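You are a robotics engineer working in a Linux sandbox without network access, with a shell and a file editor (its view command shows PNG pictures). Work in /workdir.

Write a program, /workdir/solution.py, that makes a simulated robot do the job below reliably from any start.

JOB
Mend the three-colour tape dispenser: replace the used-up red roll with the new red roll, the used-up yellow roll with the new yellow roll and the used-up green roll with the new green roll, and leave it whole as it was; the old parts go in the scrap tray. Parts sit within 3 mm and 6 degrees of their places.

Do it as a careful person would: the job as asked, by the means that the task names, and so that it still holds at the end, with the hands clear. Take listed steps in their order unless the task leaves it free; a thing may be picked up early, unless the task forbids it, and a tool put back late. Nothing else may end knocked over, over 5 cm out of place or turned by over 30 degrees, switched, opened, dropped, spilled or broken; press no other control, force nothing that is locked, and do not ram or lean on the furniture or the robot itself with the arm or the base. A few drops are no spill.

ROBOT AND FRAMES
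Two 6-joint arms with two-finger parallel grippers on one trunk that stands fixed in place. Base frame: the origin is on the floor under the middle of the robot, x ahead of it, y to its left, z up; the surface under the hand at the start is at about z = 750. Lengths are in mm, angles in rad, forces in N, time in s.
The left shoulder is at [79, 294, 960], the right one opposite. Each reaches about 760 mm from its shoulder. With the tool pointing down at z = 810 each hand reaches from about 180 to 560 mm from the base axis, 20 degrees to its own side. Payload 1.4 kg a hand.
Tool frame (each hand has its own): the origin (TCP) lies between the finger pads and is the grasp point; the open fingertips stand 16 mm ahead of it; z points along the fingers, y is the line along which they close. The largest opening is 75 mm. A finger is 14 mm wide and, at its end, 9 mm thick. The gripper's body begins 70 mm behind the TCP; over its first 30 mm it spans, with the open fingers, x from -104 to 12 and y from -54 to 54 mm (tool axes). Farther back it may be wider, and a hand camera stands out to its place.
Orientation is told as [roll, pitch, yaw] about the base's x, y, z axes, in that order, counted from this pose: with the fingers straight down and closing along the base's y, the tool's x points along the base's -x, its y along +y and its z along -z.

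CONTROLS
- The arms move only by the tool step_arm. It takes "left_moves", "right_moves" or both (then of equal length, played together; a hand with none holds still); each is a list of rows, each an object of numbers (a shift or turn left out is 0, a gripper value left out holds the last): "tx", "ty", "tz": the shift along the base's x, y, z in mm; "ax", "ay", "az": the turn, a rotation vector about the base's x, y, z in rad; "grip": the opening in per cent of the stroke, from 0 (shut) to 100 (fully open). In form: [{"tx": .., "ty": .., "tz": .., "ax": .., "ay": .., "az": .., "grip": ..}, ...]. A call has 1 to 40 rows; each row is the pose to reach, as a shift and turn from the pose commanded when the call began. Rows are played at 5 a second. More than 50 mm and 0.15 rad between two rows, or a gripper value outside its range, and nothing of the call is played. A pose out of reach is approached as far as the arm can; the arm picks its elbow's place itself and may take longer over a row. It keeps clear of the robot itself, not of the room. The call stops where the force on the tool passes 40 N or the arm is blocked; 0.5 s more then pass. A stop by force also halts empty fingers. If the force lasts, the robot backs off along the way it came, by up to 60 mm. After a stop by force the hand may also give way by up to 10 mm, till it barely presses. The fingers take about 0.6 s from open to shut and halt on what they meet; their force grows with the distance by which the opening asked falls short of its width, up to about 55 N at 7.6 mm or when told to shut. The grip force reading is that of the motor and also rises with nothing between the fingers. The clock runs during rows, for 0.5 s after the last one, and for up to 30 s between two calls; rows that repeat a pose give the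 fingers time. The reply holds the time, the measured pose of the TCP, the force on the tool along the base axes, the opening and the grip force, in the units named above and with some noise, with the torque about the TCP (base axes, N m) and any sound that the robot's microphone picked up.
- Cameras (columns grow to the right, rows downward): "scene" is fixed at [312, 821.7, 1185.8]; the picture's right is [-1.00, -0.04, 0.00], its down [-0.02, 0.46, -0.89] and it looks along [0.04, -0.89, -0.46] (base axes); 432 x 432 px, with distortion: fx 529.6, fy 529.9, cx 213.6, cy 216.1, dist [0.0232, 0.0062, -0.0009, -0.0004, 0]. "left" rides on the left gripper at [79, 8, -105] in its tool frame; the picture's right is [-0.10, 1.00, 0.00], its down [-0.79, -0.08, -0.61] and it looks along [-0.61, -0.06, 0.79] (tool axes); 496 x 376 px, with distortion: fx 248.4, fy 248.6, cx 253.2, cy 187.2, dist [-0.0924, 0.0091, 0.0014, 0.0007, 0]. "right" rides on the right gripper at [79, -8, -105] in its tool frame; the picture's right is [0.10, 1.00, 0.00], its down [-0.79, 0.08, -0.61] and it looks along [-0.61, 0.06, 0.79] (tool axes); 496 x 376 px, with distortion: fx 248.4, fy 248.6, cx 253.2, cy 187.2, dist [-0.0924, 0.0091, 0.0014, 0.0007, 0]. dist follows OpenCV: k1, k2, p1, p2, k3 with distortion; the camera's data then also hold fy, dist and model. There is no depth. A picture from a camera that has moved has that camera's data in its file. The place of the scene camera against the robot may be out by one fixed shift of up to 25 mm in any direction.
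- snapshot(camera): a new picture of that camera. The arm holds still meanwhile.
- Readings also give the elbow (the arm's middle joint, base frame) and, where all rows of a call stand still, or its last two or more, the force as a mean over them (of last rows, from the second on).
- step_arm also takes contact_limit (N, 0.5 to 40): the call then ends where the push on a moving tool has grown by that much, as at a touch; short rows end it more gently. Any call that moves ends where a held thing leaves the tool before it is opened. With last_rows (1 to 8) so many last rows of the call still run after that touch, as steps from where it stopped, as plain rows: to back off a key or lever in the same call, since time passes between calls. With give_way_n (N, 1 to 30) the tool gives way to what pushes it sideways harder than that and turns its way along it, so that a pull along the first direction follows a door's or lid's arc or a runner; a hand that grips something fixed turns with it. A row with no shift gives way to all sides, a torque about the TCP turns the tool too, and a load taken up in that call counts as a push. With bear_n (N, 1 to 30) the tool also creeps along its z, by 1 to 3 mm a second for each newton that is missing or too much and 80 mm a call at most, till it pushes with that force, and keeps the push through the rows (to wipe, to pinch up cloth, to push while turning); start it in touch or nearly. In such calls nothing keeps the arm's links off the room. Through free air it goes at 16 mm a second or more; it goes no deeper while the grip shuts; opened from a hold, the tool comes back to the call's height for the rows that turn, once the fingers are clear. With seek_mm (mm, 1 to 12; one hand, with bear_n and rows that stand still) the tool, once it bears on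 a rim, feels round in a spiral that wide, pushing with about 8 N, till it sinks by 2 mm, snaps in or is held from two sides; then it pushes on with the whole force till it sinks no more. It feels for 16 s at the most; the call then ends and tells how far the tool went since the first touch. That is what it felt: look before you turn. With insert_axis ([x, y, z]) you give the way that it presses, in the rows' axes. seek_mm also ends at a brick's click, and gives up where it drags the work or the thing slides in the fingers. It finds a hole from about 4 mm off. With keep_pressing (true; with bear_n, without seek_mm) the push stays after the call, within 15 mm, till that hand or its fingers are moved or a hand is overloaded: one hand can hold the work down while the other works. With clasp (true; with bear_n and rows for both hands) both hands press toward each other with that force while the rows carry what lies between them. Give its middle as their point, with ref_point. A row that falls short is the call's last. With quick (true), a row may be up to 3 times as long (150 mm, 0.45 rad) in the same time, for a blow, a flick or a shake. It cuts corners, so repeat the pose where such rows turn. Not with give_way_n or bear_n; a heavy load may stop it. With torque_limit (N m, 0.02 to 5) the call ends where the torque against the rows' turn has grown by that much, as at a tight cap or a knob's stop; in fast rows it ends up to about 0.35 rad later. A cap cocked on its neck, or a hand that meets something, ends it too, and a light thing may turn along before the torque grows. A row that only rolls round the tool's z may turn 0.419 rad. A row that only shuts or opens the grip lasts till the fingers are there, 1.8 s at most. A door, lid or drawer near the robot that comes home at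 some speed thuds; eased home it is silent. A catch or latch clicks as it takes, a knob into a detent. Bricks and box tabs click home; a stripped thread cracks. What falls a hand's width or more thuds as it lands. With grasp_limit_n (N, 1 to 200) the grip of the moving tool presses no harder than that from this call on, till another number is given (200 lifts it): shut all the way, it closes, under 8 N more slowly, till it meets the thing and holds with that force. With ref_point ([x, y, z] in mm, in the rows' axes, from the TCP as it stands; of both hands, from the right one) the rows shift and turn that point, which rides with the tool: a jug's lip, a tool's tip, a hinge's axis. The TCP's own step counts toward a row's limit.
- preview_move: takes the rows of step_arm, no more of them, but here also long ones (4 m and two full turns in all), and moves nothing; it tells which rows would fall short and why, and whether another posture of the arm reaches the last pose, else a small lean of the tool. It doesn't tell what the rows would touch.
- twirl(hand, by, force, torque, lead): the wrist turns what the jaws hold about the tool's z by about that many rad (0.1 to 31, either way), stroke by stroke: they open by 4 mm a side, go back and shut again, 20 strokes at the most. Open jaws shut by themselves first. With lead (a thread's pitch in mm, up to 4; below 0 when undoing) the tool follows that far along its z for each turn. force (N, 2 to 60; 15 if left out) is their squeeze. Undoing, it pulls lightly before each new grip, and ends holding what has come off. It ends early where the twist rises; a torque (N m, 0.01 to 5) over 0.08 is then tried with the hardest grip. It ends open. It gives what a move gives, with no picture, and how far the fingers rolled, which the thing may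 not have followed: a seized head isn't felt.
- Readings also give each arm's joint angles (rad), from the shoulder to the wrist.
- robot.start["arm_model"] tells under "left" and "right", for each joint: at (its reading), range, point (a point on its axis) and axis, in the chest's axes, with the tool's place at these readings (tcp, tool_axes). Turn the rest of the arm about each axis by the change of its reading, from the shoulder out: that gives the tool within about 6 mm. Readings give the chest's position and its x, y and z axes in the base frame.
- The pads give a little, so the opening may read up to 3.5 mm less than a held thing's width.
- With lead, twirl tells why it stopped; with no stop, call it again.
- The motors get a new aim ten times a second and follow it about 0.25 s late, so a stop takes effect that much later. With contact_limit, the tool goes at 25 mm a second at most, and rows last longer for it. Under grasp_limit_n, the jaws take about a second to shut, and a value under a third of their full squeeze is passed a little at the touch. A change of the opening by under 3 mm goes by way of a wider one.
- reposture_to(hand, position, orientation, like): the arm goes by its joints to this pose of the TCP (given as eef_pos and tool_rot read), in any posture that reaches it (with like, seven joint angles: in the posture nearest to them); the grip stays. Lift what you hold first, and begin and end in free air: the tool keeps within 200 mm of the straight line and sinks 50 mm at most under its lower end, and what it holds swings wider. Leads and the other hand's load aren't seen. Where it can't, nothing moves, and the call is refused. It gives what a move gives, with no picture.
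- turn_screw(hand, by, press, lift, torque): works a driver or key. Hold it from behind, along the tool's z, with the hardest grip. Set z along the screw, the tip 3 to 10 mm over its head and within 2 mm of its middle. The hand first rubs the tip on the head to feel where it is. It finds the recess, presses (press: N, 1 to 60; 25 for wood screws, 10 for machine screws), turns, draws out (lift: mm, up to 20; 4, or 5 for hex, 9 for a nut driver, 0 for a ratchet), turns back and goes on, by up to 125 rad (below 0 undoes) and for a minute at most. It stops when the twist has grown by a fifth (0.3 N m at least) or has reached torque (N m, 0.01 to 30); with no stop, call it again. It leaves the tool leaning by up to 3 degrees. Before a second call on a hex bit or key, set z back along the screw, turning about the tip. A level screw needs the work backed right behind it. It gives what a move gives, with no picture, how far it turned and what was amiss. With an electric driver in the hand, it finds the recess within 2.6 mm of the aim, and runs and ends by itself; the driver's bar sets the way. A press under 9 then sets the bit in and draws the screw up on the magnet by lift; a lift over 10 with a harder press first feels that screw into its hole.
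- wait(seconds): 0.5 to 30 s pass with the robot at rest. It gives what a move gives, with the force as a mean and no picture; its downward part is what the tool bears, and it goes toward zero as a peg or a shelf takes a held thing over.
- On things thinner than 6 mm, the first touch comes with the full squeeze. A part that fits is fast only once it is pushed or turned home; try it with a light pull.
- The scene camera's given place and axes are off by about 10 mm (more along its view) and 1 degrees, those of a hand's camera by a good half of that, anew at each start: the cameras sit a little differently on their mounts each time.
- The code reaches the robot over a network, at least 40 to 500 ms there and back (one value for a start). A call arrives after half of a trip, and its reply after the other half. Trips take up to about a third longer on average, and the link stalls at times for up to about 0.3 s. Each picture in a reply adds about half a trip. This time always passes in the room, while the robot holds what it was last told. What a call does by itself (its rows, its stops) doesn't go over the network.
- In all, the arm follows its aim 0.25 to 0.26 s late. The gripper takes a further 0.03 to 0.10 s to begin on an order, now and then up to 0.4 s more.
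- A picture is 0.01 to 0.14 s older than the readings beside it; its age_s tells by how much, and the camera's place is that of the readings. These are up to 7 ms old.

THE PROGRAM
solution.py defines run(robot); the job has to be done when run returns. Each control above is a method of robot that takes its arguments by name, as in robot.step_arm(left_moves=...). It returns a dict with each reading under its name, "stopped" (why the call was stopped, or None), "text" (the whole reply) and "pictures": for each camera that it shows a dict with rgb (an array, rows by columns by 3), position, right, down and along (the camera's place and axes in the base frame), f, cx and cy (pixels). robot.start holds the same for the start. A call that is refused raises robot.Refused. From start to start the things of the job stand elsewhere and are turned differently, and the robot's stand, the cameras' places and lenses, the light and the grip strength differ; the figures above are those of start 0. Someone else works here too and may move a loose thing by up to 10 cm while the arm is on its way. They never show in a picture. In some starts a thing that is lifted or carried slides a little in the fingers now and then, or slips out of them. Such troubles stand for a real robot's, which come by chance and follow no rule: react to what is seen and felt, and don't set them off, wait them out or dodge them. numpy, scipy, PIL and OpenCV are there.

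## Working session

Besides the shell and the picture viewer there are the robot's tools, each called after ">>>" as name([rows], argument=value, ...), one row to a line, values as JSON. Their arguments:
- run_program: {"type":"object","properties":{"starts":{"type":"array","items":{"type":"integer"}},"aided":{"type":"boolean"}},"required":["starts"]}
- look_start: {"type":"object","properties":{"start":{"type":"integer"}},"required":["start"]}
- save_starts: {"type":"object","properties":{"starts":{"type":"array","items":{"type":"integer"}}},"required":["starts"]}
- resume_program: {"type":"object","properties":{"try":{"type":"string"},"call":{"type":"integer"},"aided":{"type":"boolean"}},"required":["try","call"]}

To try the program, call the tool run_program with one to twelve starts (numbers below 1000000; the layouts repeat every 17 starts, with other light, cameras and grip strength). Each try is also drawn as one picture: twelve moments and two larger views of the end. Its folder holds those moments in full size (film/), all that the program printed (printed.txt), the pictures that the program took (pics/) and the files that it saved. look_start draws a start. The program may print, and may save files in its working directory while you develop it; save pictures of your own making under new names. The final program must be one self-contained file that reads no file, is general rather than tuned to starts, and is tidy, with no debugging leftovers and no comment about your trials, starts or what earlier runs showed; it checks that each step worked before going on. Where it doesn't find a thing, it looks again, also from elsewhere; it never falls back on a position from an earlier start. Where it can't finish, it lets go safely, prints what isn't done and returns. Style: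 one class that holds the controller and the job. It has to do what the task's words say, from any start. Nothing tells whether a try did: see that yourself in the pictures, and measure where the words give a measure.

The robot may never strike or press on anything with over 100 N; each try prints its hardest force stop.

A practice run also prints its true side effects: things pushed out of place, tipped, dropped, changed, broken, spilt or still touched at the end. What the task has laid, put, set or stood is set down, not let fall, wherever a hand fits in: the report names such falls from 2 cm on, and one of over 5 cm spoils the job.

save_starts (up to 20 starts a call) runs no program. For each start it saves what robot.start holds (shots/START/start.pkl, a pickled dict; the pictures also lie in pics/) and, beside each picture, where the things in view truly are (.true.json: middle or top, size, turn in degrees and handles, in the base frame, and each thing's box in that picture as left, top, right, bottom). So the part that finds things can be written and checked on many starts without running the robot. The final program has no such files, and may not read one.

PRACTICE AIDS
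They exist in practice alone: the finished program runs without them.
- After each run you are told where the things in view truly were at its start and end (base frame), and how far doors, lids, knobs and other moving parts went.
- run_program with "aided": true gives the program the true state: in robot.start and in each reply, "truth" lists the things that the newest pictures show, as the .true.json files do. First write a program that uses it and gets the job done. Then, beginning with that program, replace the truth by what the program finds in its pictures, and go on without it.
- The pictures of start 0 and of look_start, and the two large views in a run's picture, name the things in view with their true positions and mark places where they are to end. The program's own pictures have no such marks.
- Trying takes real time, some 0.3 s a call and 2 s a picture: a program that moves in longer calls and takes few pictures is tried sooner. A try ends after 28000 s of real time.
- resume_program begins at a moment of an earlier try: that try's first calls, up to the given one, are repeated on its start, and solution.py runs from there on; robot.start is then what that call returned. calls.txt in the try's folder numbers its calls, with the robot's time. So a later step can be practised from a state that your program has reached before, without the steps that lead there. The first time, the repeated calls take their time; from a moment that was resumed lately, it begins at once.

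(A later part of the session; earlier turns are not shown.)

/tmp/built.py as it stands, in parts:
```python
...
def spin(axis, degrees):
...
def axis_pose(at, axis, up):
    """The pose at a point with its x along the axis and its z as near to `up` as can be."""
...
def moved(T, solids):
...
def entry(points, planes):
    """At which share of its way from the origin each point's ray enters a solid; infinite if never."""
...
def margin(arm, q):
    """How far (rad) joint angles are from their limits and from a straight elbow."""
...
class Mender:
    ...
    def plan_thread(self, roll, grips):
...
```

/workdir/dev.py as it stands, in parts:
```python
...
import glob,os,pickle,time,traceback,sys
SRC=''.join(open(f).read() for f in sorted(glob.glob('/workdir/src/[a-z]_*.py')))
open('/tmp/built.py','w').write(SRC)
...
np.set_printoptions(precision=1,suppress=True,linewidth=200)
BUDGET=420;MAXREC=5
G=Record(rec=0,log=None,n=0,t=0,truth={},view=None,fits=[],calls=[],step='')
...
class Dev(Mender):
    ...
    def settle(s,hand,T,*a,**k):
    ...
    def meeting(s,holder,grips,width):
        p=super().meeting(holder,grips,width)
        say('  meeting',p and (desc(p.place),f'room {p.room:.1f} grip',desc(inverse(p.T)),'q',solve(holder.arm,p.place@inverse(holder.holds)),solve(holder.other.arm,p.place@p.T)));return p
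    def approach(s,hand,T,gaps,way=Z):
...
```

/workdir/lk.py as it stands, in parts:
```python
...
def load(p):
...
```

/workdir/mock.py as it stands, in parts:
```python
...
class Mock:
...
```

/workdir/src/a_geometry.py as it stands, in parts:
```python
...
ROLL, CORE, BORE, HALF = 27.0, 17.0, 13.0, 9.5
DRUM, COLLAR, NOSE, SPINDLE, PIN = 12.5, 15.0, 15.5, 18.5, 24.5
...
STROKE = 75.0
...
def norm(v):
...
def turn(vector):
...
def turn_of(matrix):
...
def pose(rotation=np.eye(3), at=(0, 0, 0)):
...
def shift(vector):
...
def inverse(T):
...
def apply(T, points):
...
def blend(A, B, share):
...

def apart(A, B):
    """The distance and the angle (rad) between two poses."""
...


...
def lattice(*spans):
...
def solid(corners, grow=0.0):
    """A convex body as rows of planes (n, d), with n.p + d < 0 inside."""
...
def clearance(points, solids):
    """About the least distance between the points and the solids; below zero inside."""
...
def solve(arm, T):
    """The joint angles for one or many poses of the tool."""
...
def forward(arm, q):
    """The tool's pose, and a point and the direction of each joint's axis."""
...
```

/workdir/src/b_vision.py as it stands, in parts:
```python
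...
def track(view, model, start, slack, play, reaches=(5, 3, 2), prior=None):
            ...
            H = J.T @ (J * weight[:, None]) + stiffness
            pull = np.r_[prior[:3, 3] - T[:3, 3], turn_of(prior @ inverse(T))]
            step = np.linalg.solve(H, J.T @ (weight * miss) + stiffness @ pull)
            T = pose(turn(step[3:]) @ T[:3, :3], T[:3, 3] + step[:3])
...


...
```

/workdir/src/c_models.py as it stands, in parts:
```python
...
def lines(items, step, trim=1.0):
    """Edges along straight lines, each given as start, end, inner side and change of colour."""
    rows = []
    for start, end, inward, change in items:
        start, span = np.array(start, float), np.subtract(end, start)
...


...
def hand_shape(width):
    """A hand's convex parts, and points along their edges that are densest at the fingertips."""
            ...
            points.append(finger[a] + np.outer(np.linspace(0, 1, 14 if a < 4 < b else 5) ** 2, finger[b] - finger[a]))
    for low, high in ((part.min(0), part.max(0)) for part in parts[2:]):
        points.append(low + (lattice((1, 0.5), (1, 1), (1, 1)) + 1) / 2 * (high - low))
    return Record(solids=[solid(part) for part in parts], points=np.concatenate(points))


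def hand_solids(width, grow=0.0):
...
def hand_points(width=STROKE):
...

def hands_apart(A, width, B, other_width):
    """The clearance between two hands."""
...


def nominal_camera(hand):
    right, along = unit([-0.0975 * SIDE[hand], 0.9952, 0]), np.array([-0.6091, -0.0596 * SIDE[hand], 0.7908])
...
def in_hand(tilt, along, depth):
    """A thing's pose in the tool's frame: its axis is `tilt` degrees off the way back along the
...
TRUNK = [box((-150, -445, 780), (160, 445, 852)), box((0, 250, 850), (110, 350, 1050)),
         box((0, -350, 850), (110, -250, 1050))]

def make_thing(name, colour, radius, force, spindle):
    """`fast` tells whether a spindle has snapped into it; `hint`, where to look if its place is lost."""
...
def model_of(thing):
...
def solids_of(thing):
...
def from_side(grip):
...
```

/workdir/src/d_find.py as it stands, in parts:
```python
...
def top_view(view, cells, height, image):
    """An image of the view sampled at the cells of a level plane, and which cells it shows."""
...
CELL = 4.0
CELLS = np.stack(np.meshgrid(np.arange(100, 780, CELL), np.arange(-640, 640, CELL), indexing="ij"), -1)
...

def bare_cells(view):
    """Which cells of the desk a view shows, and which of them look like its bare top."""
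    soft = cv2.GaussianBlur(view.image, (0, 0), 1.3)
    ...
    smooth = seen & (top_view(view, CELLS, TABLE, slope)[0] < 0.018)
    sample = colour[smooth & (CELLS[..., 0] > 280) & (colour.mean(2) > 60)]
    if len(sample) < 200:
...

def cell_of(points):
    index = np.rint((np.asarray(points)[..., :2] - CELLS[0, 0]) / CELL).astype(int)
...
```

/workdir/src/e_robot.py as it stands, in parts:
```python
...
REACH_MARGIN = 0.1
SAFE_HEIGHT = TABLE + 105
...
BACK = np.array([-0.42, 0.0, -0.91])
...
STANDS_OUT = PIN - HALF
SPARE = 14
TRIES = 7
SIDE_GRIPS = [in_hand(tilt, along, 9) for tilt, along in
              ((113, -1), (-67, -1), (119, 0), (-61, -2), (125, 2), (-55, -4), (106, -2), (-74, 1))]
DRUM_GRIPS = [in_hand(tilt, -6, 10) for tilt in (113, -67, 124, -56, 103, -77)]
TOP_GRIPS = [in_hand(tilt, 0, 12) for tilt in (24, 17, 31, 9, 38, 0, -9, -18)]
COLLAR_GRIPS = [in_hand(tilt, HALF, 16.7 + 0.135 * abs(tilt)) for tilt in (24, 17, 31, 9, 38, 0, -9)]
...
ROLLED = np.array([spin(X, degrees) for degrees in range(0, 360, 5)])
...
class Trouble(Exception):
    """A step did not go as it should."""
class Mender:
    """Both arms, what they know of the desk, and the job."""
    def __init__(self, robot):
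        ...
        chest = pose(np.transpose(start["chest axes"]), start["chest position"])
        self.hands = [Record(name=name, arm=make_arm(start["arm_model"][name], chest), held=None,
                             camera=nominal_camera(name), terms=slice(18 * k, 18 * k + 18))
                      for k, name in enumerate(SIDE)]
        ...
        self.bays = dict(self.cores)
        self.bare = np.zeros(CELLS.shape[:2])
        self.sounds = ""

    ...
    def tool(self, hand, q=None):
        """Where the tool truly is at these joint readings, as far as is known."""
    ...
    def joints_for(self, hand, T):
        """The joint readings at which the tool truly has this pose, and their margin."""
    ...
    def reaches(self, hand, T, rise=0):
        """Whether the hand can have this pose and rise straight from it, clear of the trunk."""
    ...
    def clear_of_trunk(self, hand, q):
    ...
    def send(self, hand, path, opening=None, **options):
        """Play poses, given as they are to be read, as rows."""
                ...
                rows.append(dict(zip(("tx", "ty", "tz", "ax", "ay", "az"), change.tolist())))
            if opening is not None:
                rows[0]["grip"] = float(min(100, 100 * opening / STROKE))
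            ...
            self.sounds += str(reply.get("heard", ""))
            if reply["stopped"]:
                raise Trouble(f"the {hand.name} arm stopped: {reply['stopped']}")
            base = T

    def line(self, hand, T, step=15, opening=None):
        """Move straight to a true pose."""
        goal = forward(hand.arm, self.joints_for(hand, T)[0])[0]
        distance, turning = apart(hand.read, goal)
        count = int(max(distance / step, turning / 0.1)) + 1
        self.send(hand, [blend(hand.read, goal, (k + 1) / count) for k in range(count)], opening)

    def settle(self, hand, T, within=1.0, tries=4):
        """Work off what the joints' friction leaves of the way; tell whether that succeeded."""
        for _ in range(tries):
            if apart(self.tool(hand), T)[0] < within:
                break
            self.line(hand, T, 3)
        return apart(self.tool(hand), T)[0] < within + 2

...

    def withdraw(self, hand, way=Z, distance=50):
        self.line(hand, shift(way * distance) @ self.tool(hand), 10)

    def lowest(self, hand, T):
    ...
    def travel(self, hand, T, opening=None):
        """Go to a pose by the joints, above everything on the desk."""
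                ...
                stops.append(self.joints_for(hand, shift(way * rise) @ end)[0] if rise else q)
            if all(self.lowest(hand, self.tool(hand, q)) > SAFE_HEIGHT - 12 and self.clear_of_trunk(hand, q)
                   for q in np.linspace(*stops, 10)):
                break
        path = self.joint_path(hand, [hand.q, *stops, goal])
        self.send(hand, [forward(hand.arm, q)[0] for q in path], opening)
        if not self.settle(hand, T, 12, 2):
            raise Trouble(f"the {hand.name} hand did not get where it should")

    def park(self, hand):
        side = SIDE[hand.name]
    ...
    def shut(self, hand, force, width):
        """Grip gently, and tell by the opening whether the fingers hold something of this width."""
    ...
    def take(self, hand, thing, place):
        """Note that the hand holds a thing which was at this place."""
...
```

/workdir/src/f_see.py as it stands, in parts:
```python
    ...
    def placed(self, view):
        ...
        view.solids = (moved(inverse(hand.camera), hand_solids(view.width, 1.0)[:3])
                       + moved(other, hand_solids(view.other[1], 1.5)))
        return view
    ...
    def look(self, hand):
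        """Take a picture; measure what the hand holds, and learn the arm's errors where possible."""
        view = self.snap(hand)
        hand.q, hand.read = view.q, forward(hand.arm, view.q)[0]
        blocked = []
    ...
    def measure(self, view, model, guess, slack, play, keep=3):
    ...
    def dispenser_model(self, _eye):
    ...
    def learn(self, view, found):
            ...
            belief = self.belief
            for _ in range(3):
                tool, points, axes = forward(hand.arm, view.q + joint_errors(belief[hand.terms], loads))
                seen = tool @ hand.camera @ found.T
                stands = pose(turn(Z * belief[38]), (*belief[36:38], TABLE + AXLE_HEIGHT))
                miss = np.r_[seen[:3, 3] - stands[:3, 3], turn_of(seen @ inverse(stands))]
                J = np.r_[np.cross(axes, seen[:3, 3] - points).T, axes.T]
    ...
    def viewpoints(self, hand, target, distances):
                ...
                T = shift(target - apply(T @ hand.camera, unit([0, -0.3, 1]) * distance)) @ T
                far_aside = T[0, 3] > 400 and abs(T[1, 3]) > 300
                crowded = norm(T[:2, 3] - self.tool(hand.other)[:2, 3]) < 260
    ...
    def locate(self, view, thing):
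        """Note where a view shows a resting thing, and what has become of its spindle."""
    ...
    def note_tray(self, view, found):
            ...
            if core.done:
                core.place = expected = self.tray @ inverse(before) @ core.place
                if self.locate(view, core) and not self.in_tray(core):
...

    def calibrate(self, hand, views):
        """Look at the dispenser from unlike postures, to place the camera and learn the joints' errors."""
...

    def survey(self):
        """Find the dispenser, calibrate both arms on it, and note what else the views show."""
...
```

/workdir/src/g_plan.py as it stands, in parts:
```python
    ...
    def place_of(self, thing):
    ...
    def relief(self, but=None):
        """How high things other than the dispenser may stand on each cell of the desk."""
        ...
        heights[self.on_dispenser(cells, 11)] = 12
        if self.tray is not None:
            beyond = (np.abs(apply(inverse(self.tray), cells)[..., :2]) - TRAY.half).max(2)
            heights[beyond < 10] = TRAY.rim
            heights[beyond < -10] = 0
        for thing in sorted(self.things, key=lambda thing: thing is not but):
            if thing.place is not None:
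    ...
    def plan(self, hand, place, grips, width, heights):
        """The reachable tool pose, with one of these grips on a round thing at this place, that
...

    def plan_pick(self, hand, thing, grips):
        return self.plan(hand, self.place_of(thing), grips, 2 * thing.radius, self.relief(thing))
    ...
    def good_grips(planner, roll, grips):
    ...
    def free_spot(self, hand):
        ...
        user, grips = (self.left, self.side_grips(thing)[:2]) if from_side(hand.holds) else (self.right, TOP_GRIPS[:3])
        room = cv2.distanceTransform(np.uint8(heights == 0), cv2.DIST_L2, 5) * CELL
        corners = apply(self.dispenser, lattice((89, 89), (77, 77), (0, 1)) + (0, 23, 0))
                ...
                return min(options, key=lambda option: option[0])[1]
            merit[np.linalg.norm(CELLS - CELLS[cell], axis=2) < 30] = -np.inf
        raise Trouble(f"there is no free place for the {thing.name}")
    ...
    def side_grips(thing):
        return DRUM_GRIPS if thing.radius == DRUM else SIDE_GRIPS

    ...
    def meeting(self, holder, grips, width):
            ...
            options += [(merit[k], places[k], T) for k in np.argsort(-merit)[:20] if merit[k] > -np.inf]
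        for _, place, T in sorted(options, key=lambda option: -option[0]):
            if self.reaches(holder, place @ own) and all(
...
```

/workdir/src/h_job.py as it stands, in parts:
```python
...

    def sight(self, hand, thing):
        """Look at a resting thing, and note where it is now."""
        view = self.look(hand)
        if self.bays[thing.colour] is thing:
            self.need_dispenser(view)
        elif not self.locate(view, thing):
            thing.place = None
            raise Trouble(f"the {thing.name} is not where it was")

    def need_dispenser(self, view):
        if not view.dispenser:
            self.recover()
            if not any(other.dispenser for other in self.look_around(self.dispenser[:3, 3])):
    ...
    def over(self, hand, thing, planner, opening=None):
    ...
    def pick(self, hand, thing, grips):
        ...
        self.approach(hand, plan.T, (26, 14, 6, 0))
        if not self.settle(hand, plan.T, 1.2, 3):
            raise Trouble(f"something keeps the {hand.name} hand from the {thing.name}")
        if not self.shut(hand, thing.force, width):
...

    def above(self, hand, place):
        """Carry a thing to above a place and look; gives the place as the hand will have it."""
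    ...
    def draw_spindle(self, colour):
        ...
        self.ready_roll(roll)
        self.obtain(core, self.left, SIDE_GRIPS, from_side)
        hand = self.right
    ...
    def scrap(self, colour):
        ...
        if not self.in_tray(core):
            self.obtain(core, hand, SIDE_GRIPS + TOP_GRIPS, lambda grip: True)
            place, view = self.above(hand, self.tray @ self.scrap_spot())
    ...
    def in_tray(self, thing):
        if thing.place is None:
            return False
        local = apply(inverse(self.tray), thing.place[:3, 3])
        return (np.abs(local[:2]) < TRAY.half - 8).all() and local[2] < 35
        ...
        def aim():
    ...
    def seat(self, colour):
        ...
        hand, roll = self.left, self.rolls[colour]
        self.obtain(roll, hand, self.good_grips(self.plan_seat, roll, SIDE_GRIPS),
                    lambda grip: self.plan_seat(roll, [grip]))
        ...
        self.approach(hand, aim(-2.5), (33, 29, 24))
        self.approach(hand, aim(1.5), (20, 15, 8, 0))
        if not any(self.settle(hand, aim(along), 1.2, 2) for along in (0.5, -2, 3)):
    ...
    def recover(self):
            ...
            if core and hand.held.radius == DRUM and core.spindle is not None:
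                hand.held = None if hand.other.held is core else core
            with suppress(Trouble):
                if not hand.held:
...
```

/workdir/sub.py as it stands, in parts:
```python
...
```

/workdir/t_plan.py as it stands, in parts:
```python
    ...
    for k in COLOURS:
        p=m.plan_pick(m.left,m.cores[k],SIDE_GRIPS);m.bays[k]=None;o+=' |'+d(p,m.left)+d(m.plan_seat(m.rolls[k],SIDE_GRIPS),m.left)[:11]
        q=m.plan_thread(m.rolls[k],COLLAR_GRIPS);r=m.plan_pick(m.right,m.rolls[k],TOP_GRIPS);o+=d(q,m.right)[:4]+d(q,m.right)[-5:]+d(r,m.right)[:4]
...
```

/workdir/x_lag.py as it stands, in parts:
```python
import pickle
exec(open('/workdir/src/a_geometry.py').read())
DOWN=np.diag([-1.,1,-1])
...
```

```bash
cd /workdir && cat > /tmp/e1.py <<'E'
import sys;sys.path.insert(0,'/workdir')
from sub import *
# --- hand clearance with the robot's own guard
between('src/c_models.py','def hands_apart(','def nominal_camera','''def bodies_apart(A, B):
    """How far the bodies of two hands are from where the robot itself would keep them apart."""
    shape = hand_shape(STROKE)
    return min(clearance(apply(T, shape.body), shape.solids[2:3]) for T in (inverse(A) @ B, inverse(B) @ A)) - 21


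def hands_apart(A, width, B, other_width):
    """The clearance between two hands."""
    return min(clearance(apply(inverse(B) @ A, hand_points(width)), hand_solids(other_width)),
               clearance(apply(inverse(A) @ B, hand_points(other_width)), hand_solids(width)), bodies_apart(A, B))


''')
sub('src/c_models.py','''    for low, high in ((part.min(0), part.max(0)) for part in parts[2:]):
        points.append(low + (lattice((1, 0.5), (1, 1), (1, 1)) + 1) / 2 * (high - low))
    return Record(solids=[solid(part) for part in parts], points=np.concatenate(points))
''','''    points += [part.mean(0) + lattice((1, 0.5), (1, 1), (1, 1)) * np.ptp(part, axis=0) / 2 for part in parts[2:]]
    body = parts[2].mean(0) + lattice((1, 0.2), (1, 0.2), (1, 1)) * np.ptp(parts[2], axis=0) / 2
    return Record(solids=[solid(part) for part in parts], points=np.concatenate(points), body=body)
''')
between('src/e_robot.py','SIDE_GRIPS =','DRUM_GRIPS','''CORE_GRIPS = [in_hand(tilt, along, 9) for tilt, along in
              ((113, -1), (-67, -1), (119, 0), (-61, -2), (125, 2), (-55, -4), (106, -2), (-74, 1))]
ROLL_GRIPS = [in_hand(tilt, along, 9) for tilt, along in
              ((113, -1.5), (-67, 0.5), (119, -0.5), (-74, 3), (125, 1.5), (-61, -1), (106, -3.5), (-55, -3))]
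''')
sub('src/e_robot.py','for tilt in (24, 17, 31, 9, 38, 0, -9, -18)]','for tilt in (15, 9, 24, 0, 31, -9, 38, -18)]')
sub('src/g_plan.py','return DRUM_GRIPS if thing.radius == DRUM else SIDE_GRIPS','return {DRUM: DRUM_GRIPS, CORE: CORE_GRIPS, ROLL: ROLL_GRIPS}[thing.radius]')
sub('src/h_job.py','self.obtain(core, self.left, SIDE_GRIPS, from_side)','self.obtain(core, self.left, CORE_GRIPS, from_side)')
sub('src/h_job.py','SIDE_GRIPS + TOP_GRIPS','CORE_GRIPS + TOP_GRIPS')
sub('src/h_job.py','self.good_grips(self.plan_seat, roll, SIDE_GRIPS)','self.good_grips(self.plan_seat, roll, ROLL_GRIPS)')
between('src/g_plan.py','        for _, place, T in sorted(options',None,'''        plans = []
        for merit, place, T in options:
            if self.reaches(holder, place @ own) and all(
                    self.reaches(taker, place @ T @ shift(BACK * gap)) for gap in (0, 80)):
                read = [forward(hand.arm, self.joints_for(hand, place @ P)[0])[0] for hand, P in ((holder, own), (taker, T))]
                plans.append(Record(place=place, T=T, merit=merit + 6 * min(0, bodies_apart(*read) - 2)))
        return max(plans, key=lambda plan: plan.merit, default=None)
''')
sub('dev.py',"f'room {p.room:.1f} grip'","f'room {hands_apart(inverse(holder.holds),holder.width,p.T,width):.1f} body {bodies_apart(inverse(holder.holds),p.T):.1f} grip'")
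sub('dev.py','BUDGET=420;MAXREC=5','BUDGET=620;MAXREC=7')
# --- wound-up commands, damped settling
sub('src/e_robot.py','held=None,\n                             camera','held=None,\n                             lead=np.zeros(6), camera')
between('src/e_robot.py','            rows = []\n','            if opening is not None','''            rows = [dict(zip(("tx", "ty", "tz", "ax", "ay", "az"), difference(T, base).tolist()))
                    for T in path[first:first + count]]
''')
sub('src/e_robot.py','''            if reply["stopped"]:
                raise Trouble(f"the {hand.name} arm stopped: {reply['stopped']}")
            base = T
''','''            if reply["stopped"]:
                hand.lead = np.zeros(6)
                raise Trouble(f"the {hand.name} arm stopped: {reply['stopped']}")
            base = path[first:first + count][-1]
        if "out of reach" not in reply["text"]:
            hand.lead = hand.lead + difference(base, hand.read)

    def ease(self, hand):
        """Take back what the command has run ahead of a hand that something held up."""
        lead = norm(hand.lead[:3])
        if lead > 11:
            backs = np.linspace(0, hand.lead * (5 / lead - 1), int(max(lead / 20, norm(hand.lead[3:]) / 0.1)) + 2)
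            self.send(hand, [pose(turn(back[3:]) @ hand.read[:3, :3], hand.read[:3, 3] + back[:3]) for back in backs[1:]])
''')
between('src/e_robot.py','        for _ in range(tries):\n            if apart(self.tool(hand), T)[0] < within','        return apart(self.tool(hand), T)[0] < within + 2','''        share, before = 1.0, np.zeros(3)
        for _ in range(tries):
            miss = difference(T, self.tool(hand))[:3]
            if norm(miss) < within:
                break
            share, before = share / 2 if miss @ before < 0 else share, miss
            self.line(hand, blend(self.tool(hand), T, share), 3)
''')
sub('src/e_robot.py','''    def withdraw(self, hand, way=Z, distance=50):
''','''    def withdraw(self, hand, way=Z, distance=50):
        self.ease(hand)
''')
sub('src/e_robot.py','''        hand.held = None
        self.send(hand, [hand.read], opening)''','''        self.ease(hand)
        hand.held = None
        self.send(hand, [hand.read], opening)''')
sub('src/e_robot.py','''            raise Trouble(f"the {hand.name} hand did not get where it should")
''','''            raise Trouble(f"the {hand.name} hand did not get where it should")
        hand.lead = np.zeros(6)
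''')
sub('src/f_see.py','hand.q, hand.read = view.q, forward(hand.arm, view.q)[0]','hand.q, hand.read, hand.lead = view.q, forward(hand.arm, view.q)[0], np.zeros(6)')
sub('src/a_geometry.py','''def apart(A, B):''','''def difference(A, B):
    """The shift and the turn that lead from B to A."""
    return np.r_[A[:3, 3] - B[:3, 3], turn_of(A @ inverse(B))]


def apart(A, B):''')
sub('src/b_vision.py','pull = np.r_[prior[:3, 3] - T[:3, 3], turn_of(prior @ inverse(T))]\n            step = np.linalg.solve(H, J.T @ (weight * miss) + stiffness @ pull)','step = np.linalg.solve(H, J.T @ (weight * miss) + stiffness @ difference(prior, T))')
sub('src/f_see.py','miss = np.r_[seen[:3, 3] - stands[:3, 3], turn_of(seen @ inverse(stands))]','miss = difference(seen, stands)')
# --- seat: shift toward the collar's wall before the fingers are between the walls
sub('src/h_job.py','self.approach(hand, aim(1.5), (20, 15, 8, 0))','self.approach(hand, aim(3), (23, 21))\n        self.approach(hand, aim(1), (17, 12, 6, 0))')
sub('src/h_job.py','if not self.settle(hand, plan.T, 1.2, 3):','self.settle(hand, plan.T, 1.2, 3)\n        if apart(self.tool(hand), plan.T)[0] > 5:')
E
python3 /tmp/e1.py; sed -i 's/SIDE_GRIPS);m.bays/CORE_GRIPS);m.bays/; s/SIDE_GRIPS/ROLL_GRIPS/' t_plan.py; for r in 23:0 23:3 23:13; do ./L $r | grep -B1 -A12 "== push_home" | grep "snap\|push_home" ; done; ./C 23:13 104 116
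```

```text
[118 t202] == push_home new red roll
[128 t216] !! step_arm None ['heard: snap']
[234 t375] == push_home new yellow roll
[246 t396] !! step_arm None ['heard: snap']
[348 t546] == push_home new green roll
[359 t566] !! step_arm None ['heard: snap']
[104 t204] == push_home new red roll
[115 t218] !! step_arm None ['heard: snap']
[240 t423] == push_home new yellow roll
[250 t438] !! step_arm None ['heard: snap']
[354 t603] == push_home new green roll
[363 t615] !! step_arm None ['heard: snap']
[103 t224] == push_home new red roll
[113 t240] !! step_arm None ['heard: snap']
[214 t428] == push_home new yellow roll
[224 t443] !! step_arm None ['heard: snap']
[326 t635] == push_home new green roll
[338 t653] !! step_arm None ['heard: snap']
104 t228 r2 [ -8.4 -13.8  25.7] g15 | L [335.9 103.2 913.6] F[1 0 0] w53.1 R [ 295.7   58.  1008.6] F[-2 -2 -2] w48.0 
105 snapshot []
106 t231 r3 [ 16.   11.5 -33. ] gNone | L [334.3 103.7 913.3] F[-1  1  0] w53.1 R [312.8  68.4 980.4] F[-1 -2  0] w10.8 
107 t232 r3 [  3.    6.9 -20.7] gNone | L [334.3 103.7 913.3] F[ 0  0 -1] w53.1 R [316.4  75.2 960.9] F[0 0 0] w10.8 
108 snapshot []
109 t235 r2 [-0.8  4.3 -7.9] gNone | L [334.3 103.7 913.3] F[ 0 -1  0] w53.1 R [315.2  78.1 949.8] F[ 1 -1 -1] w10.8 
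110 t236 r1 [ 0.9  3.  -2.6] gNone | L [334.3 103.7 913.3] F[0 0 0] w53.1 R [316.7  81.7 949.1] F[2 3 0] w10.8 
111 t237 r2 [ 0.7  1.7 -7.3] gNone | L [334.3 103.6 913.3] F[0 0 1] w53.1 R [318.5  84.5 944.6] F[0 0 1] w10.8 
112 t238 r3 [ 0.2  1.2 -8.3] gNone | L [334.4 103.9 912.8] F[0 1 0] w53.1 R [318.3  85.1 936.5] F[1 1 1] w10.8 
113 t240 r3 [ 2.9  3.6 -7.2] gNone | L [335.3 105.9 909.4] F[1 1 0] w53.1 R [319.8  88.  931.8] F[-1 -2  2] w10.8 
114 t243 r9 [-15.1 -32.8  71.8] gNone | L [335.  104.9 910.7] F[1 0 0] w53.1 R [304.3  57.8 993.2] F[ 1  1 -2] w10.8 
115 snapshot []
116 t249 r17 [  -9.8 -462.6   -0.9] gNone | L [334.9 104.8 910.7] F[0 0 1] w53.1 R [ 295.  -405.   996.1] F[ 1  0 -1] w10.8 
```

```bash
cd /workdir && cat > /tmp/e2.py <<'E'
import sys;sys.path.insert(0,'/workdir')
from sub import *
between('src/d_find.py','\ndef bare_cells(view):','    sample = colour','''

def edge_cells(view, spread=1):
    """Which cells of the desk a view shows, and on which of them it shows an edge."""
    soft, eye = cv2.GaussianBlur(view.image, (0, 0), 1.3), view.camera[:3, 3]
    slope = np.hypot(cv2.Sobel(soft, -1, 1, 0), cv2.Sobel(soft, -1, 0, 1)).max(2) / (8 * soft.mean(2) + 80)
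    slope, seen = top_view(view, CELLS, TABLE, cv2.dilate(slope, np.ones((spread, spread))))
    return seen & (np.linalg.norm(CELLS - eye[:2], axis=2) < 1.6 * (eye[2] - TABLE)), slope > 0.018


def bare_cells(view):
    """Which cells of the desk a view shows, and which of them look like its bare top."""
    seen, edges = edge_cells(view)
    smooth, colour = seen & ~edges, top_view(view, CELLS, TABLE, cv2.GaussianBlur(view.image, (0, 0), 1.3))[0]
''')
sub('src/d_find.py','def cell_of(points):','''def cells_near(point, radius):
    return np.linalg.norm(CELLS - point[:2], axis=2) < radius


def cell_of(points):''')
sub('src/c_models.py','def make_thing(','''def in_side_walls(points, *places):
    """Which points are so far aside of the desk's middle and of these places that a wall may stand there."""
    ys = [place[1, 3] for place in places]
    low, high = min([-300] + ys) - 85, max([300] + ys) + 85
    return (points[:, 0] > 280) & (points[:, 2] < TABLE + 215) & ((points[:, 1] < low) | (points[:, 1] > high))


def make_thing(''')
sub('src/e_robot.py','''        self.bare = np.zeros(CELLS.shape[:2])
''','''        # By the desk's cells: how surely bare it is, where close views show edges, where fingers met something.
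        self.bare, self.edges, self.bumps = np.zeros((3, *CELLS.shape[:2]))
''')
sub('src/e_robot.py','''            if all(self.lowest(hand, self.tool(hand, q)) > SAFE_HEIGHT - 12 and self.clear_of_trunk(hand, q)
                   for q in np.linspace(*stops, 10)):
                break
''','''            way = [(q, self.tool(hand, q)) for q in np.linspace(*stops, 10)]
            walled = [in_side_walls(apply(P, hand_points()), now, T).sum() for _, P in way]
            if max(walled) <= max(walled[0], walled[-1]) and all(
                    self.lowest(hand, P) > SAFE_HEIGHT - 12 and self.clear_of_trunk(hand, q) for q, P in way):
                break
''')
sub('src/f_see.py','''                       + moved(other, hand_solids(view.other[1], 1.5)))''','''                       + moved(other, hand_solids(view.other[1], 1.5)) + moved(inverse(view.camera), TRUNK[:1]))''')
sub('src/f_see.py','far_aside = T[0, 3] > 400 and abs(T[1, 3]) > 300','far_aside = in_side_walls(apply(T, hand_points())).any()')
sub('src/f_see.py','''    def survey(self):''','''    def note_edges(self, view, thing):
        """Note what a close view shows beside a thing, where fingers might land."""
        view.solids = view.solids + moved(inverse(view.camera) @ thing.place, solids_of(thing))
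        seen, edges = edge_cells(view, 3)
        seen = (cv2.erode(np.uint8(seen), np.ones((3, 3))) > 0) & cells_near(thing.place[:3, 3], 70)
        self.edges[seen] = edges[seen]

    def survey(self):''')
between('src/g_plan.py','        for thing in sorted(self.things, key=lambda thing: thing is not but)','    def plan_pick','''        if but and but.place is not None:
            heights[cells_near(but.place[:3, 3], max(but.radius, 20) + 11)] = 0
            heights[(self.edges + self.bumps > 0) & ~cells_near(but.place[:3, 3], but.radius + 1)] = 35
        for thing in self.things:
            if thing.place is not None and thing is not but:
                heights[cells_near(thing.place[:3, 3], max(thing.radius, 20) + 6)] = 2 * (thing.place[2, 3] - TABLE) + 4
        return np.maximum(heights, 1.5 * cv2.GaussianBlur(heights, (0, 0), 3))

    @staticmethod
    def crowding(T, width, heights):
        """How much of a hand that closes on this width dips into what may stand on the desk."""
        points = apply(T, np.r_[hand_points(width + SPARE), hand_points(width)])
        below = heights[cell_of(points)]
        return np.maximum(0, TABLE + below + 4 - points[:, 2])[below > 1].sum() / 5

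    def plan(self, hand, place, grips, width, heights):
        """The reachable tool pose, with one of these grips on a round thing at this place, that
        keeps the hand clearest of all around it and the arm most at ease; None if there is none."""
        outline, walls = hand_points(width + SPARE), moved(self.dispenser, self.dispenser_model(None)[1][:14])
        floor, options = min(TABLE + TRAY.floor, place[2, 3] - HALF), []
        surroundings = place[:3, 3] + lattice((40, 20), (0, 1), (0, 1))
        for rank, grip in enumerate(grips):
            poses = place @ ROLLED[::1 if from_side(grip) else 3] @ inverse(grip)
            for T, q in zip(poses, solve(hand.arm, poses)):
                if T[2, 2] > -0.6 or abs(T[2, 1]) > 0.5 or margin(hand.arm, q) < REACH_MARGIN:
                    continue
                points = apply(T, outline)
                room = clearance(points, walls)
                if room > -1.5 and points[:, 2].min() > floor + 1:
                    eye = apply(T, hand.camera[:3, 3]) + Z * HOVER
                    hidden = (entry(surroundings - eye, moved(shift(-eye), TRUNK)[0]) < 1).mean()
                    strain = 15 * abs(q[5]) + 150 * max(0, 0.9 - q[2]) + 200 * max(0, 0.3 - margin(hand.arm, q))
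                    cost = (self.crowding(T, width, heights) + strain + 12 * rank + 25 * max(0, 5 - room)
                            + 150 * abs(T[2, 1]) + 4 * max(0, 25 - clearance(points, TRUNK)) + 300 * hidden
                            + 12 * in_side_walls(points, place).sum())
                    options.append(Record(T=T, grip=grip, width=width, room=room, cost=cost))
        options.sort(key=lambda option: option.cost)
        return next((option for option in options if self.reaches(hand, option.T, 45)), None)

''')
sub('src/e_robot.py','SPARE = 14\n','SPARE = 14\nHOVER = 48\n')
sub('src/g_plan.py','room = cv2.distanceTransform(np.uint8(heights == 0), cv2.DIST_L2, 5) * CELL','room = cv2.distanceTransform(np.uint8(heights < 15), cv2.DIST_L2, 5) * CELL')
sub('src/g_plan.py','''        if self.tray is not None:
            merit[np.linalg.norm(CELLS - self.tray[:2, 3], axis=2) < 100] = -np.inf''','''        merit[np.abs(CELLS[..., 1]) > 340] = -np.inf
        if self.tray is not None:
            merit[cells_near(self.tray[:3, 3], 100)] = -np.inf''')
sub('src/g_plan.py','merit[np.linalg.norm(CELLS - CELLS[cell], axis=2) < 30] = -np.inf','merit[cells_near(CELLS[cell], 30)] = -np.inf')
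between('src/h_job.py','    def sight(self','    def need_dispenser','''    def sight(self, hand, thing):
        """Look at a resting thing, and note where it is now."""
        view = self.look(hand)
        if self.bays[thing.colour] is thing:
            self.need_dispenser(view)
        elif not self.locate(view, thing):
            thing.place = None
            raise Trouble(f"the {thing.name} is not where it was")
        elif thing.place is not None and not self.in_tray(thing):
            self.note_edges(view, thing)

''')
between('src/h_job.py','''        for _ in range(3):
            before, plan = self.place_of(thing), planner()''','    def above(','''        plan = planner()
        for attempt in range(4):
            if not plan:
                raise Trouble(f"the {thing.name} is out of the {hand.name} hand's reach")
            before = self.place_of(thing)
            self.travel(hand, shift(Z * HOVER) @ plan.T, opening)
            self.sight(hand, thing)
            change, heights, fresh = self.place_of(thing) @ inverse(before), self.relief(thing), planner()
            plan.T = change @ plan.T
            stayed = apart(self.place_of(thing), before)[0] < 18 and norm(turn_of(change)) < 0.2
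            gain = fresh and self.crowding(plan.T, plan.width, heights) - self.crowding(fresh.T, plan.width, heights)
            if stayed and (not fresh or gain < 40 or attempt > 1):
                return plan
            plan = fresh
        raise Trouble(f"the {thing.name} does not stay in its place")

    def pick(self, hand, thing, grips):
        width = 2 * thing.radius
        plan = self.over(hand, thing, lambda: self.plan_pick(hand, thing, grips), width + SPARE)
        self.approach(hand, plan.T, (26, 14, 6, 0))
        self.settle(hand, plan.T, 1.2, 3)
        if apart(self.tool(hand), plan.T)[0] > 5 or not self.shut(hand, thing.force, width):
            for side in (-1, 1) if hand.width > width else ():
                self.bumps[cells_near(apply(plan.T, (0, side * (thing.radius + 8), 12)), 7)] = 1
            raise Trouble(f"the {hand.name} hand does not get hold of the {thing.name}")
        self.take(hand, thing, self.place_of(thing))
        if thing.spindle and not from_side(hand.holds):
            thing.spindle = 0
        self.withdraw(hand)
        self.look(hand)

''')
sub('src/h_job.py','''        if thing.place is None:
            return False
        local''','''        if thing.place is None or self.tray is None:
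            return False
        local''')
between('src/f_see.py','                core.place = expected = self.tray','    def calibrate','''                core.place = self.tray @ inverse(before) @ core.place
                found = self.measure(view, model_of(core), core.place, 16, 0.15)
                if found.score > 0.62 and found.count > 30:
                    core.place = found.place

''')
E
python3 /tmp/e2.py; cat > t_edge.py <<'E'
from lk import *
from mock import Mock
import glob
ims=[]
for f,c,sp in (('023_start1/dbg/294_r','green',None),('023_start1/dbg/297_r','green',None),('023_start1/dbg/308_r','green',15),('023_start1/dbg/179_r','yellow',None),('023_start1/dbg/193_r','yellow',15),('023_start1/dbg/071_r','red',None),('023_start1/dbg/085_r','red',15),('023_start3/dbg/203_r','yellow',None)):
    if not os.path.exists(f'runs/{f}.pkl'): continue
    v=load(f'runs/{f}.pkl');m=Mender(Mock(1));t=m.rolls[c];t.spindle=sp
    T=max((x for x in v.d['fits'] if abs((v.camera@x[0])[2,3]-760)<8),key=lambda x:x[3])[0];t.place=v.camera@T
    m.edges[:]=.5;m.note_edges(v,t)
    i,j=cell_of(t.place[:3,3]);e=m.edges[i-20:i+21,j-20:j+21]
    fine=t.place[:2,3]+lattice((81,1),(81,1)).reshape(163,163,2)
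    top=top_view(v,fine,TABLE,v.image)[0].clip(0,255).astype(np.uint8)
    e=cv2.resize(np.uint8(255-e*255),(326,326),interpolation=0);cv2.circle(e,(163,163),54,200,1)
    ims.append(np.vstack([cv2.resize(top,(326,326))[...,::-1],np.dstack([e]*3)]))
cv2.imwrite('/tmp/a.png',cv2.resize(np.hstack(ims),None,fx=.7,fy=.7))
E
python3 t_edge.py
```

```text
(no output)
```

View /tmp/a.png

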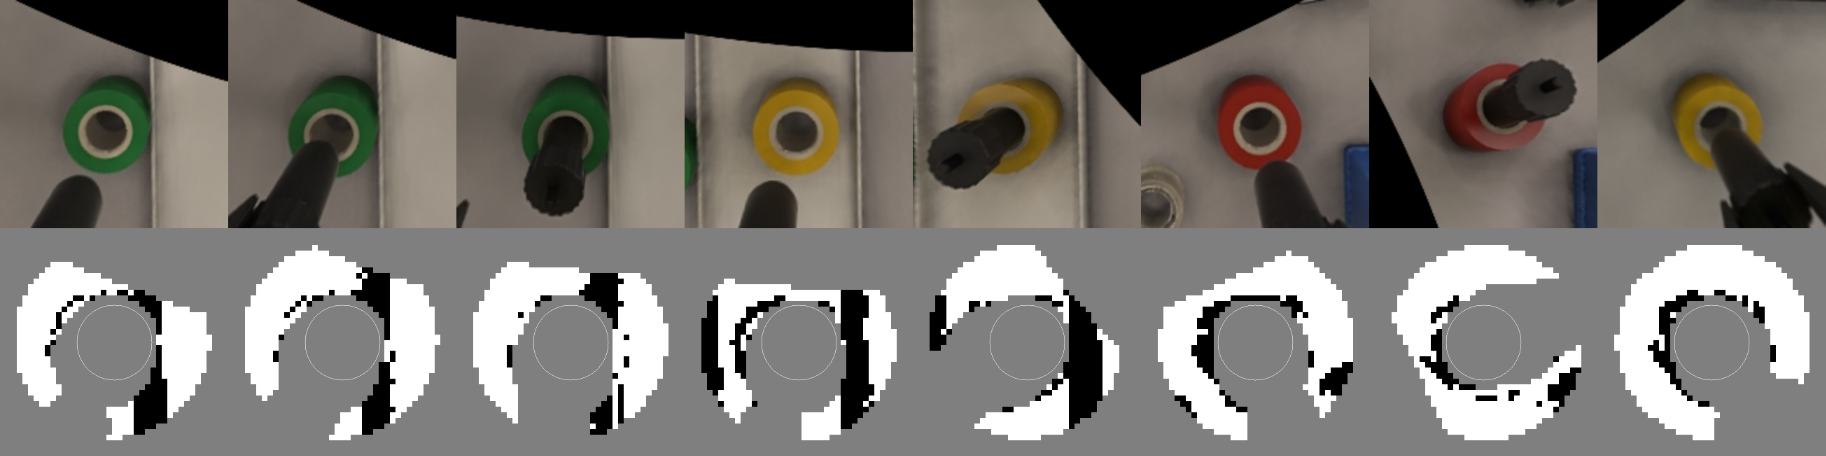

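```bash
cd /workdir && cat > /tmp/e3.py <<'E'
import sys;sys.path.insert(0,'/workdir')
from sub import *
between('src/d_find.py','def edge_cells(','    sample = colour','''def desk_view(view, image):
    """An image of the view sampled at the desk's cells, and which of them it shows steeply enough."""
    (cells, seen), eye = top_view(view, CELLS, TABLE, image), view.camera[:3, 3]
    return cells, seen & cells_near(eye, 1.6 * (eye[2] - TABLE))


def sharp_cells(view):
    """Which cells of the desk a view shows, and on which it shows an edge that is no soft shadow."""
    fine, coarse = (cv2.GaussianBlur(view.image.mean(2), (0, 0), sigma) for sigma in (1, 2))
    sharpness, seen = desk_view(view, cv2.dilate(np.abs(fine - coarse) / (coarse + 20), np.ones((5, 5))))
    return cv2.erode(np.uint8(seen), np.ones((3, 3))) > 0, sharpness > 0.02


def bridged(cells):
    """Marked cells with the gaps in straight rows of them filled."""
    ends = [np.rint(7 * spin(Z, degrees)[:2, 0]).astype(int) for degrees in range(0, 180, 10)]
    rulers = [cv2.line(np.zeros((15, 15), np.uint8), (7 - end).tolist(), (7 + end).tolist(), 1) for end in ends]
    return np.any([cv2.morphologyEx(np.uint8(cells), cv2.MORPH_CLOSE, ruler) for ruler in rulers], 0)


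def bare_cells(view):
    """Which cells of the desk a view shows, and which of them look like its bare top."""
    soft = cv2.GaussianBlur(view.image, (0, 0), 1.3)
    slope = np.hypot(cv2.Sobel(soft, -1, 1, 0), cv2.Sobel(soft, -1, 0, 1)).max(2) / (8 * soft.mean(2) + 80)
    colour, seen = desk_view(view, soft)
    smooth = seen & (desk_view(view, slope)[0] < 0.018)
''')
between('src/f_see.py','        seen, edges = edge_cells(view, 3)','    def survey','''        seen, sharp = sharp_cells(view)
        seen &= cells_near(thing.place[:3, 3], 70)
        self.edges[seen] = sharp[seen]

''')
sub('src/g_plan.py','heights[(self.edges + self.bumps > 0) & ~','heights[(bridged(self.edges) | (self.bumps > 0)) & ~')
E
python3 /tmp/e3.py; sed -i 's/;e=m.edges\[/;e=np.where(bridged(m.edges>.6),1,m.edges)[/' t_edge.py; python3 t_edge.py
```

```text
(no output)
```

View /tmp/a.png

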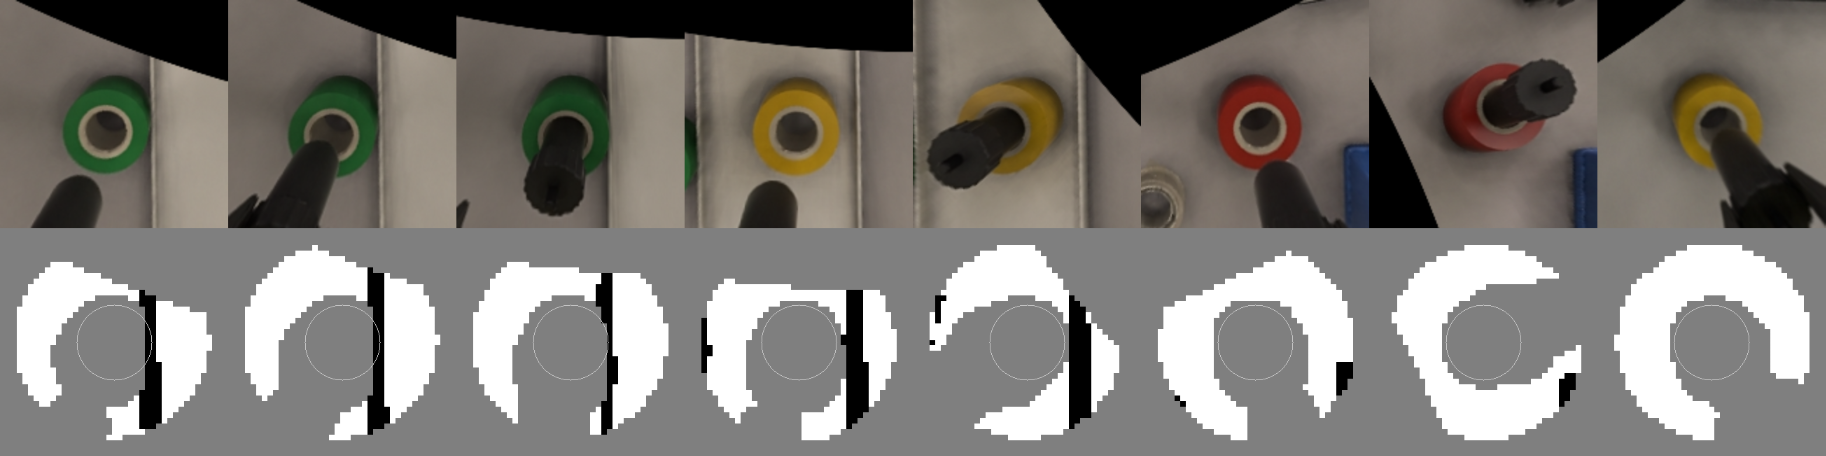

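```bash
cd /workdir && cat > t_edge2.py <<'E'
from lk import *
from mock import Mock
import time
for fs,c in ((('023_start1/dbg/294_r','023_start1/dbg/297_r'),'green'),(('023_start1/dbg/179_r',),'yellow'),(('023_start1/dbg/071_r',),'red')):
    m=Mender(Mock(1));t=m.rolls[c];m.bare+=1
    for f in fs:
        v=load(f'runs/{f}.pkl');m.dispenser=v.d['dispenser']
        T=max((x for x in v.d['fits'] if abs((v.camera@x[0])[2,3]-760)<8),key=lambda x:x[3])[0];t.place=v.camera@T
        m.note_edges(v,t)
    t0=time.time();H=m.relief(t);t1=time.time()
    print(c,[round(m.crowding(axis_pose(t.place[:3,3],Z,X)@spin(X,a)@inverse(TOP_GRIPS[0]),54,H)) for a in range(0,180,15)])
    p=m.plan_pick(m.right,t,TOP_GRIPS);print(p.T[:3,1],p.T[:3,2],p.cost,m.crowding(p.T,54,H),t1-t0,time.time()-t1)
    p=m.plan_thread(t,COLLAR_GRIPS);print(p.T[:3,1],p.T[:3,2],p.cost,m.crowding(p.T,30,H))
E
python3 t_edge2.py; python3 t_plan.py
```

```text
green [204, 276, 299, 303, 209, 74, 32, 61, 151, 254, 271, 272]
[ 1.   0.1 -0. ] [ 0.  -0.3 -1. ] 51.1769779147375 33.40968887081387 0.012192964553833008 0.16980743408203125
[ 0.4  0.9 -0. ] [ 0.4 -0.2 -0.9] 3.349476865029057 0.0
yellow [247, 215, 124, 48, 8, 0, 0, 0, 12, 56, 126, 192]
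[ 1.   0.1 -0. ] [ 0.  -0.3 -1. ] 21.93247620375948 0.0 0.012404441833496094 0.1605217456817627
[ 0.2  1.  -0. ] [ 0.4 -0.1 -0.9] 3.0713855294082855 0.0
red [0, 0, 0, 0, 0, 0, 0, 0, 0, 0, 0, 0]
[-0.3  0.9 -0. ] [ 0.3  0.1 -1. ] 2.0671399996418023 0.0 0.012103796005249023 0.1504976749420166
[-0.3  0.9 -0. ] [ 0.4  0.1 -0.9] 2.0962981183594183 0.0
 0 | 113/  0 r5 e1.7 113/  0 r5  24 e0.8  24 t 52,  0 | 113/  0 r5 e1.8 113/  0 r5  24 e2.6  15 t-52,  0 | 113/  0 r5 e1.8 113/  0 r5  24 e2.2  15 t  0,  0 5s
 1 | -67/  0 r3 e1.7 -67/  0 r5  24 e1.8  15 t 52,  0 | -67/  0 r3 e1.4 -67/  0 r5  24 e2.5  15 t-52,  0 | -67/  0 r3 e1.1 -67/  0 r5  24 e2.3  15 t  0,  0 5s
 2 | -67/  0 r3 e2.4 -67/  0 r5  24 e2.2  15 t 52,  0 | -67/  0 r3 e2.2 -67/  0 r5  24 e2.4  15 t-52,  0 | -67/  0 r3 e2.0 -67/  0 r5  24 e2.5  15 t  0,  0 6s
 3 | -67/  0 r3 e2.2 -67/  0 r5  24 e2.2  15 t 52,  0 | -67/  0 r3 e2.1 -67/  0 r5  38 e0.8  38 t-52,  0 | -67/  0 r3 e1.9 -67/  0 r5  24 e2.0  15 t  0,  0 5s
 4 | -67/  0 r3 e1.6 -67/  0 r5  24 e1.6  15 t 52,  0 | -67/  0 r3 e1.4 -67/  0 r5  24 e2.4  15 t-26,  0 | -67/  0 r3 e1.2 -67/  0 r5  24 e2.4  15 t  0, 26 5s
 5 | 113/  0 r5 e1.9 113/  0 r5  24 e2.6  15 t 52,  0 | 113/  0 r5 e2.0 113/  0 r5  24 e1.8  15 t-26, 26 | 113/  0 r5 e2.0 113/  0 r5  24 e2.2  15 t-26,-26 6s
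 6 | -67/  0 r3 e1.9 -67/  0 r5  -9 e2.3  -9 t 52,  0 | -67/  0 r3 e1.7 -67/  0 r5  24 e2.5  15 t-26,  0 | -67/  0 r3 e1.3 -67/  0 r5  24 e2.1  15 t 26, 26 6s
 7 | 113/  0 r5 e1.4 113/  0 r5  24 e1.6  15 t 52,  0 | 113/  0 r5 e1.5 113/  0 r5  24 e2.0  15 t-52,  0 | 113/  0 r5 e1.5 113/  0 r5  24 e2.5  15 t  0,  0 5s
 8 | -67/  0 r3 e1.8 -67/  0 r5  24 e1.5  15 t 52,  0 | -67/  0 r3 e1.6 -67/  0 r5  24 e2.6  15 t-26,  0 | -67/  0 r3 e1.3 -67/  0 r5  24 e2.6  15 t-52,-26 5s
 9 | -67/  0 r3 e1.6 -67/  0 r5  24 e1.6  15 t 52,  0 | -67/  0 r3 e1.5 -67/  0 r5  24 e2.1  15 t-52,  0 | -67/  0 r3 e1.3 -67/  0 r5  31 e0.9  31 t  0,  0 5s
10 | -67/  0 r3 e1.0 -67/  0 r5  38 e2.4   0 t 26,  0 | -55/  0 r4 e1.0 -67/ 10 r4  -9 e2.4 -18 t-26, 26 | -61/ 20 r3 e1.0 -61/ 15 r4  24 e2.0  15 t 52,-26 6s
11 | -67/  0 r3 e1.4 -67/  0 r5  24 e2.3  15 t-26,-26 | -67/  0 r3 e1.3 -67/  0 r5  31 e0.9  31 t 26, 26 | -67/  0 r3 e1.1 -67/  0 r5  24 e2.0  15 t-52, 26 5s
12 | 113/  0 r5 e1.9 113/  0 r5  24 e2.6   0 t 52,  0 | 113/  0 r5 e1.8 113/  0 r5  24 e2.0  15 t-52,  0 | -67/  0 r3 e1.9 -67/  0 r5  24 e2.6  15 t  0,  0 5s
13 | 113/  0 r5 e1.2 113/  0 r5  24 e1.9  15 t 52,  0 | 113/  0 r5 e1.2 113/  0 r5  24 e2.5  15 t-52,  0 | 113/  0 r5 e1.0 -67/  0 r5  24 e2.6  15 t  0,  0 5s
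14 | -67/  0 r3 e1.5 -67/  0 r5  24 e2.2  15 t 52,  0 | -67/  0 r3 e1.1 -67/  0 r5  24 e1.9  15 t-52,  0 | -55/  0 r4 e1.1 -61/  0 r6  24 e1.8  15 t  0,  0 5s
15 | -67/  0 r3 e1.3 -67/  0 r5  24 e1.9  15 t 26,  0 | -67/  0 r3 e1.0 -67/  0 r5  24 e2.4  15 t-52,  0 | -55/  0 r4 e1.1 -67/  5 r4  24 e1.8  15 t-26,-26 5s
16 | -67/  0 r3 e1.9 -67/  0 r5  24 e1.6  15 t 52,  0 | -67/  0 r3 e1.9 -67/  0 r5  24 e2.4  15 t-26,-26 | -67/  0 r3 e1.8 -67/  0 r5  24 e2.4  15 t  0, 26 6s
```

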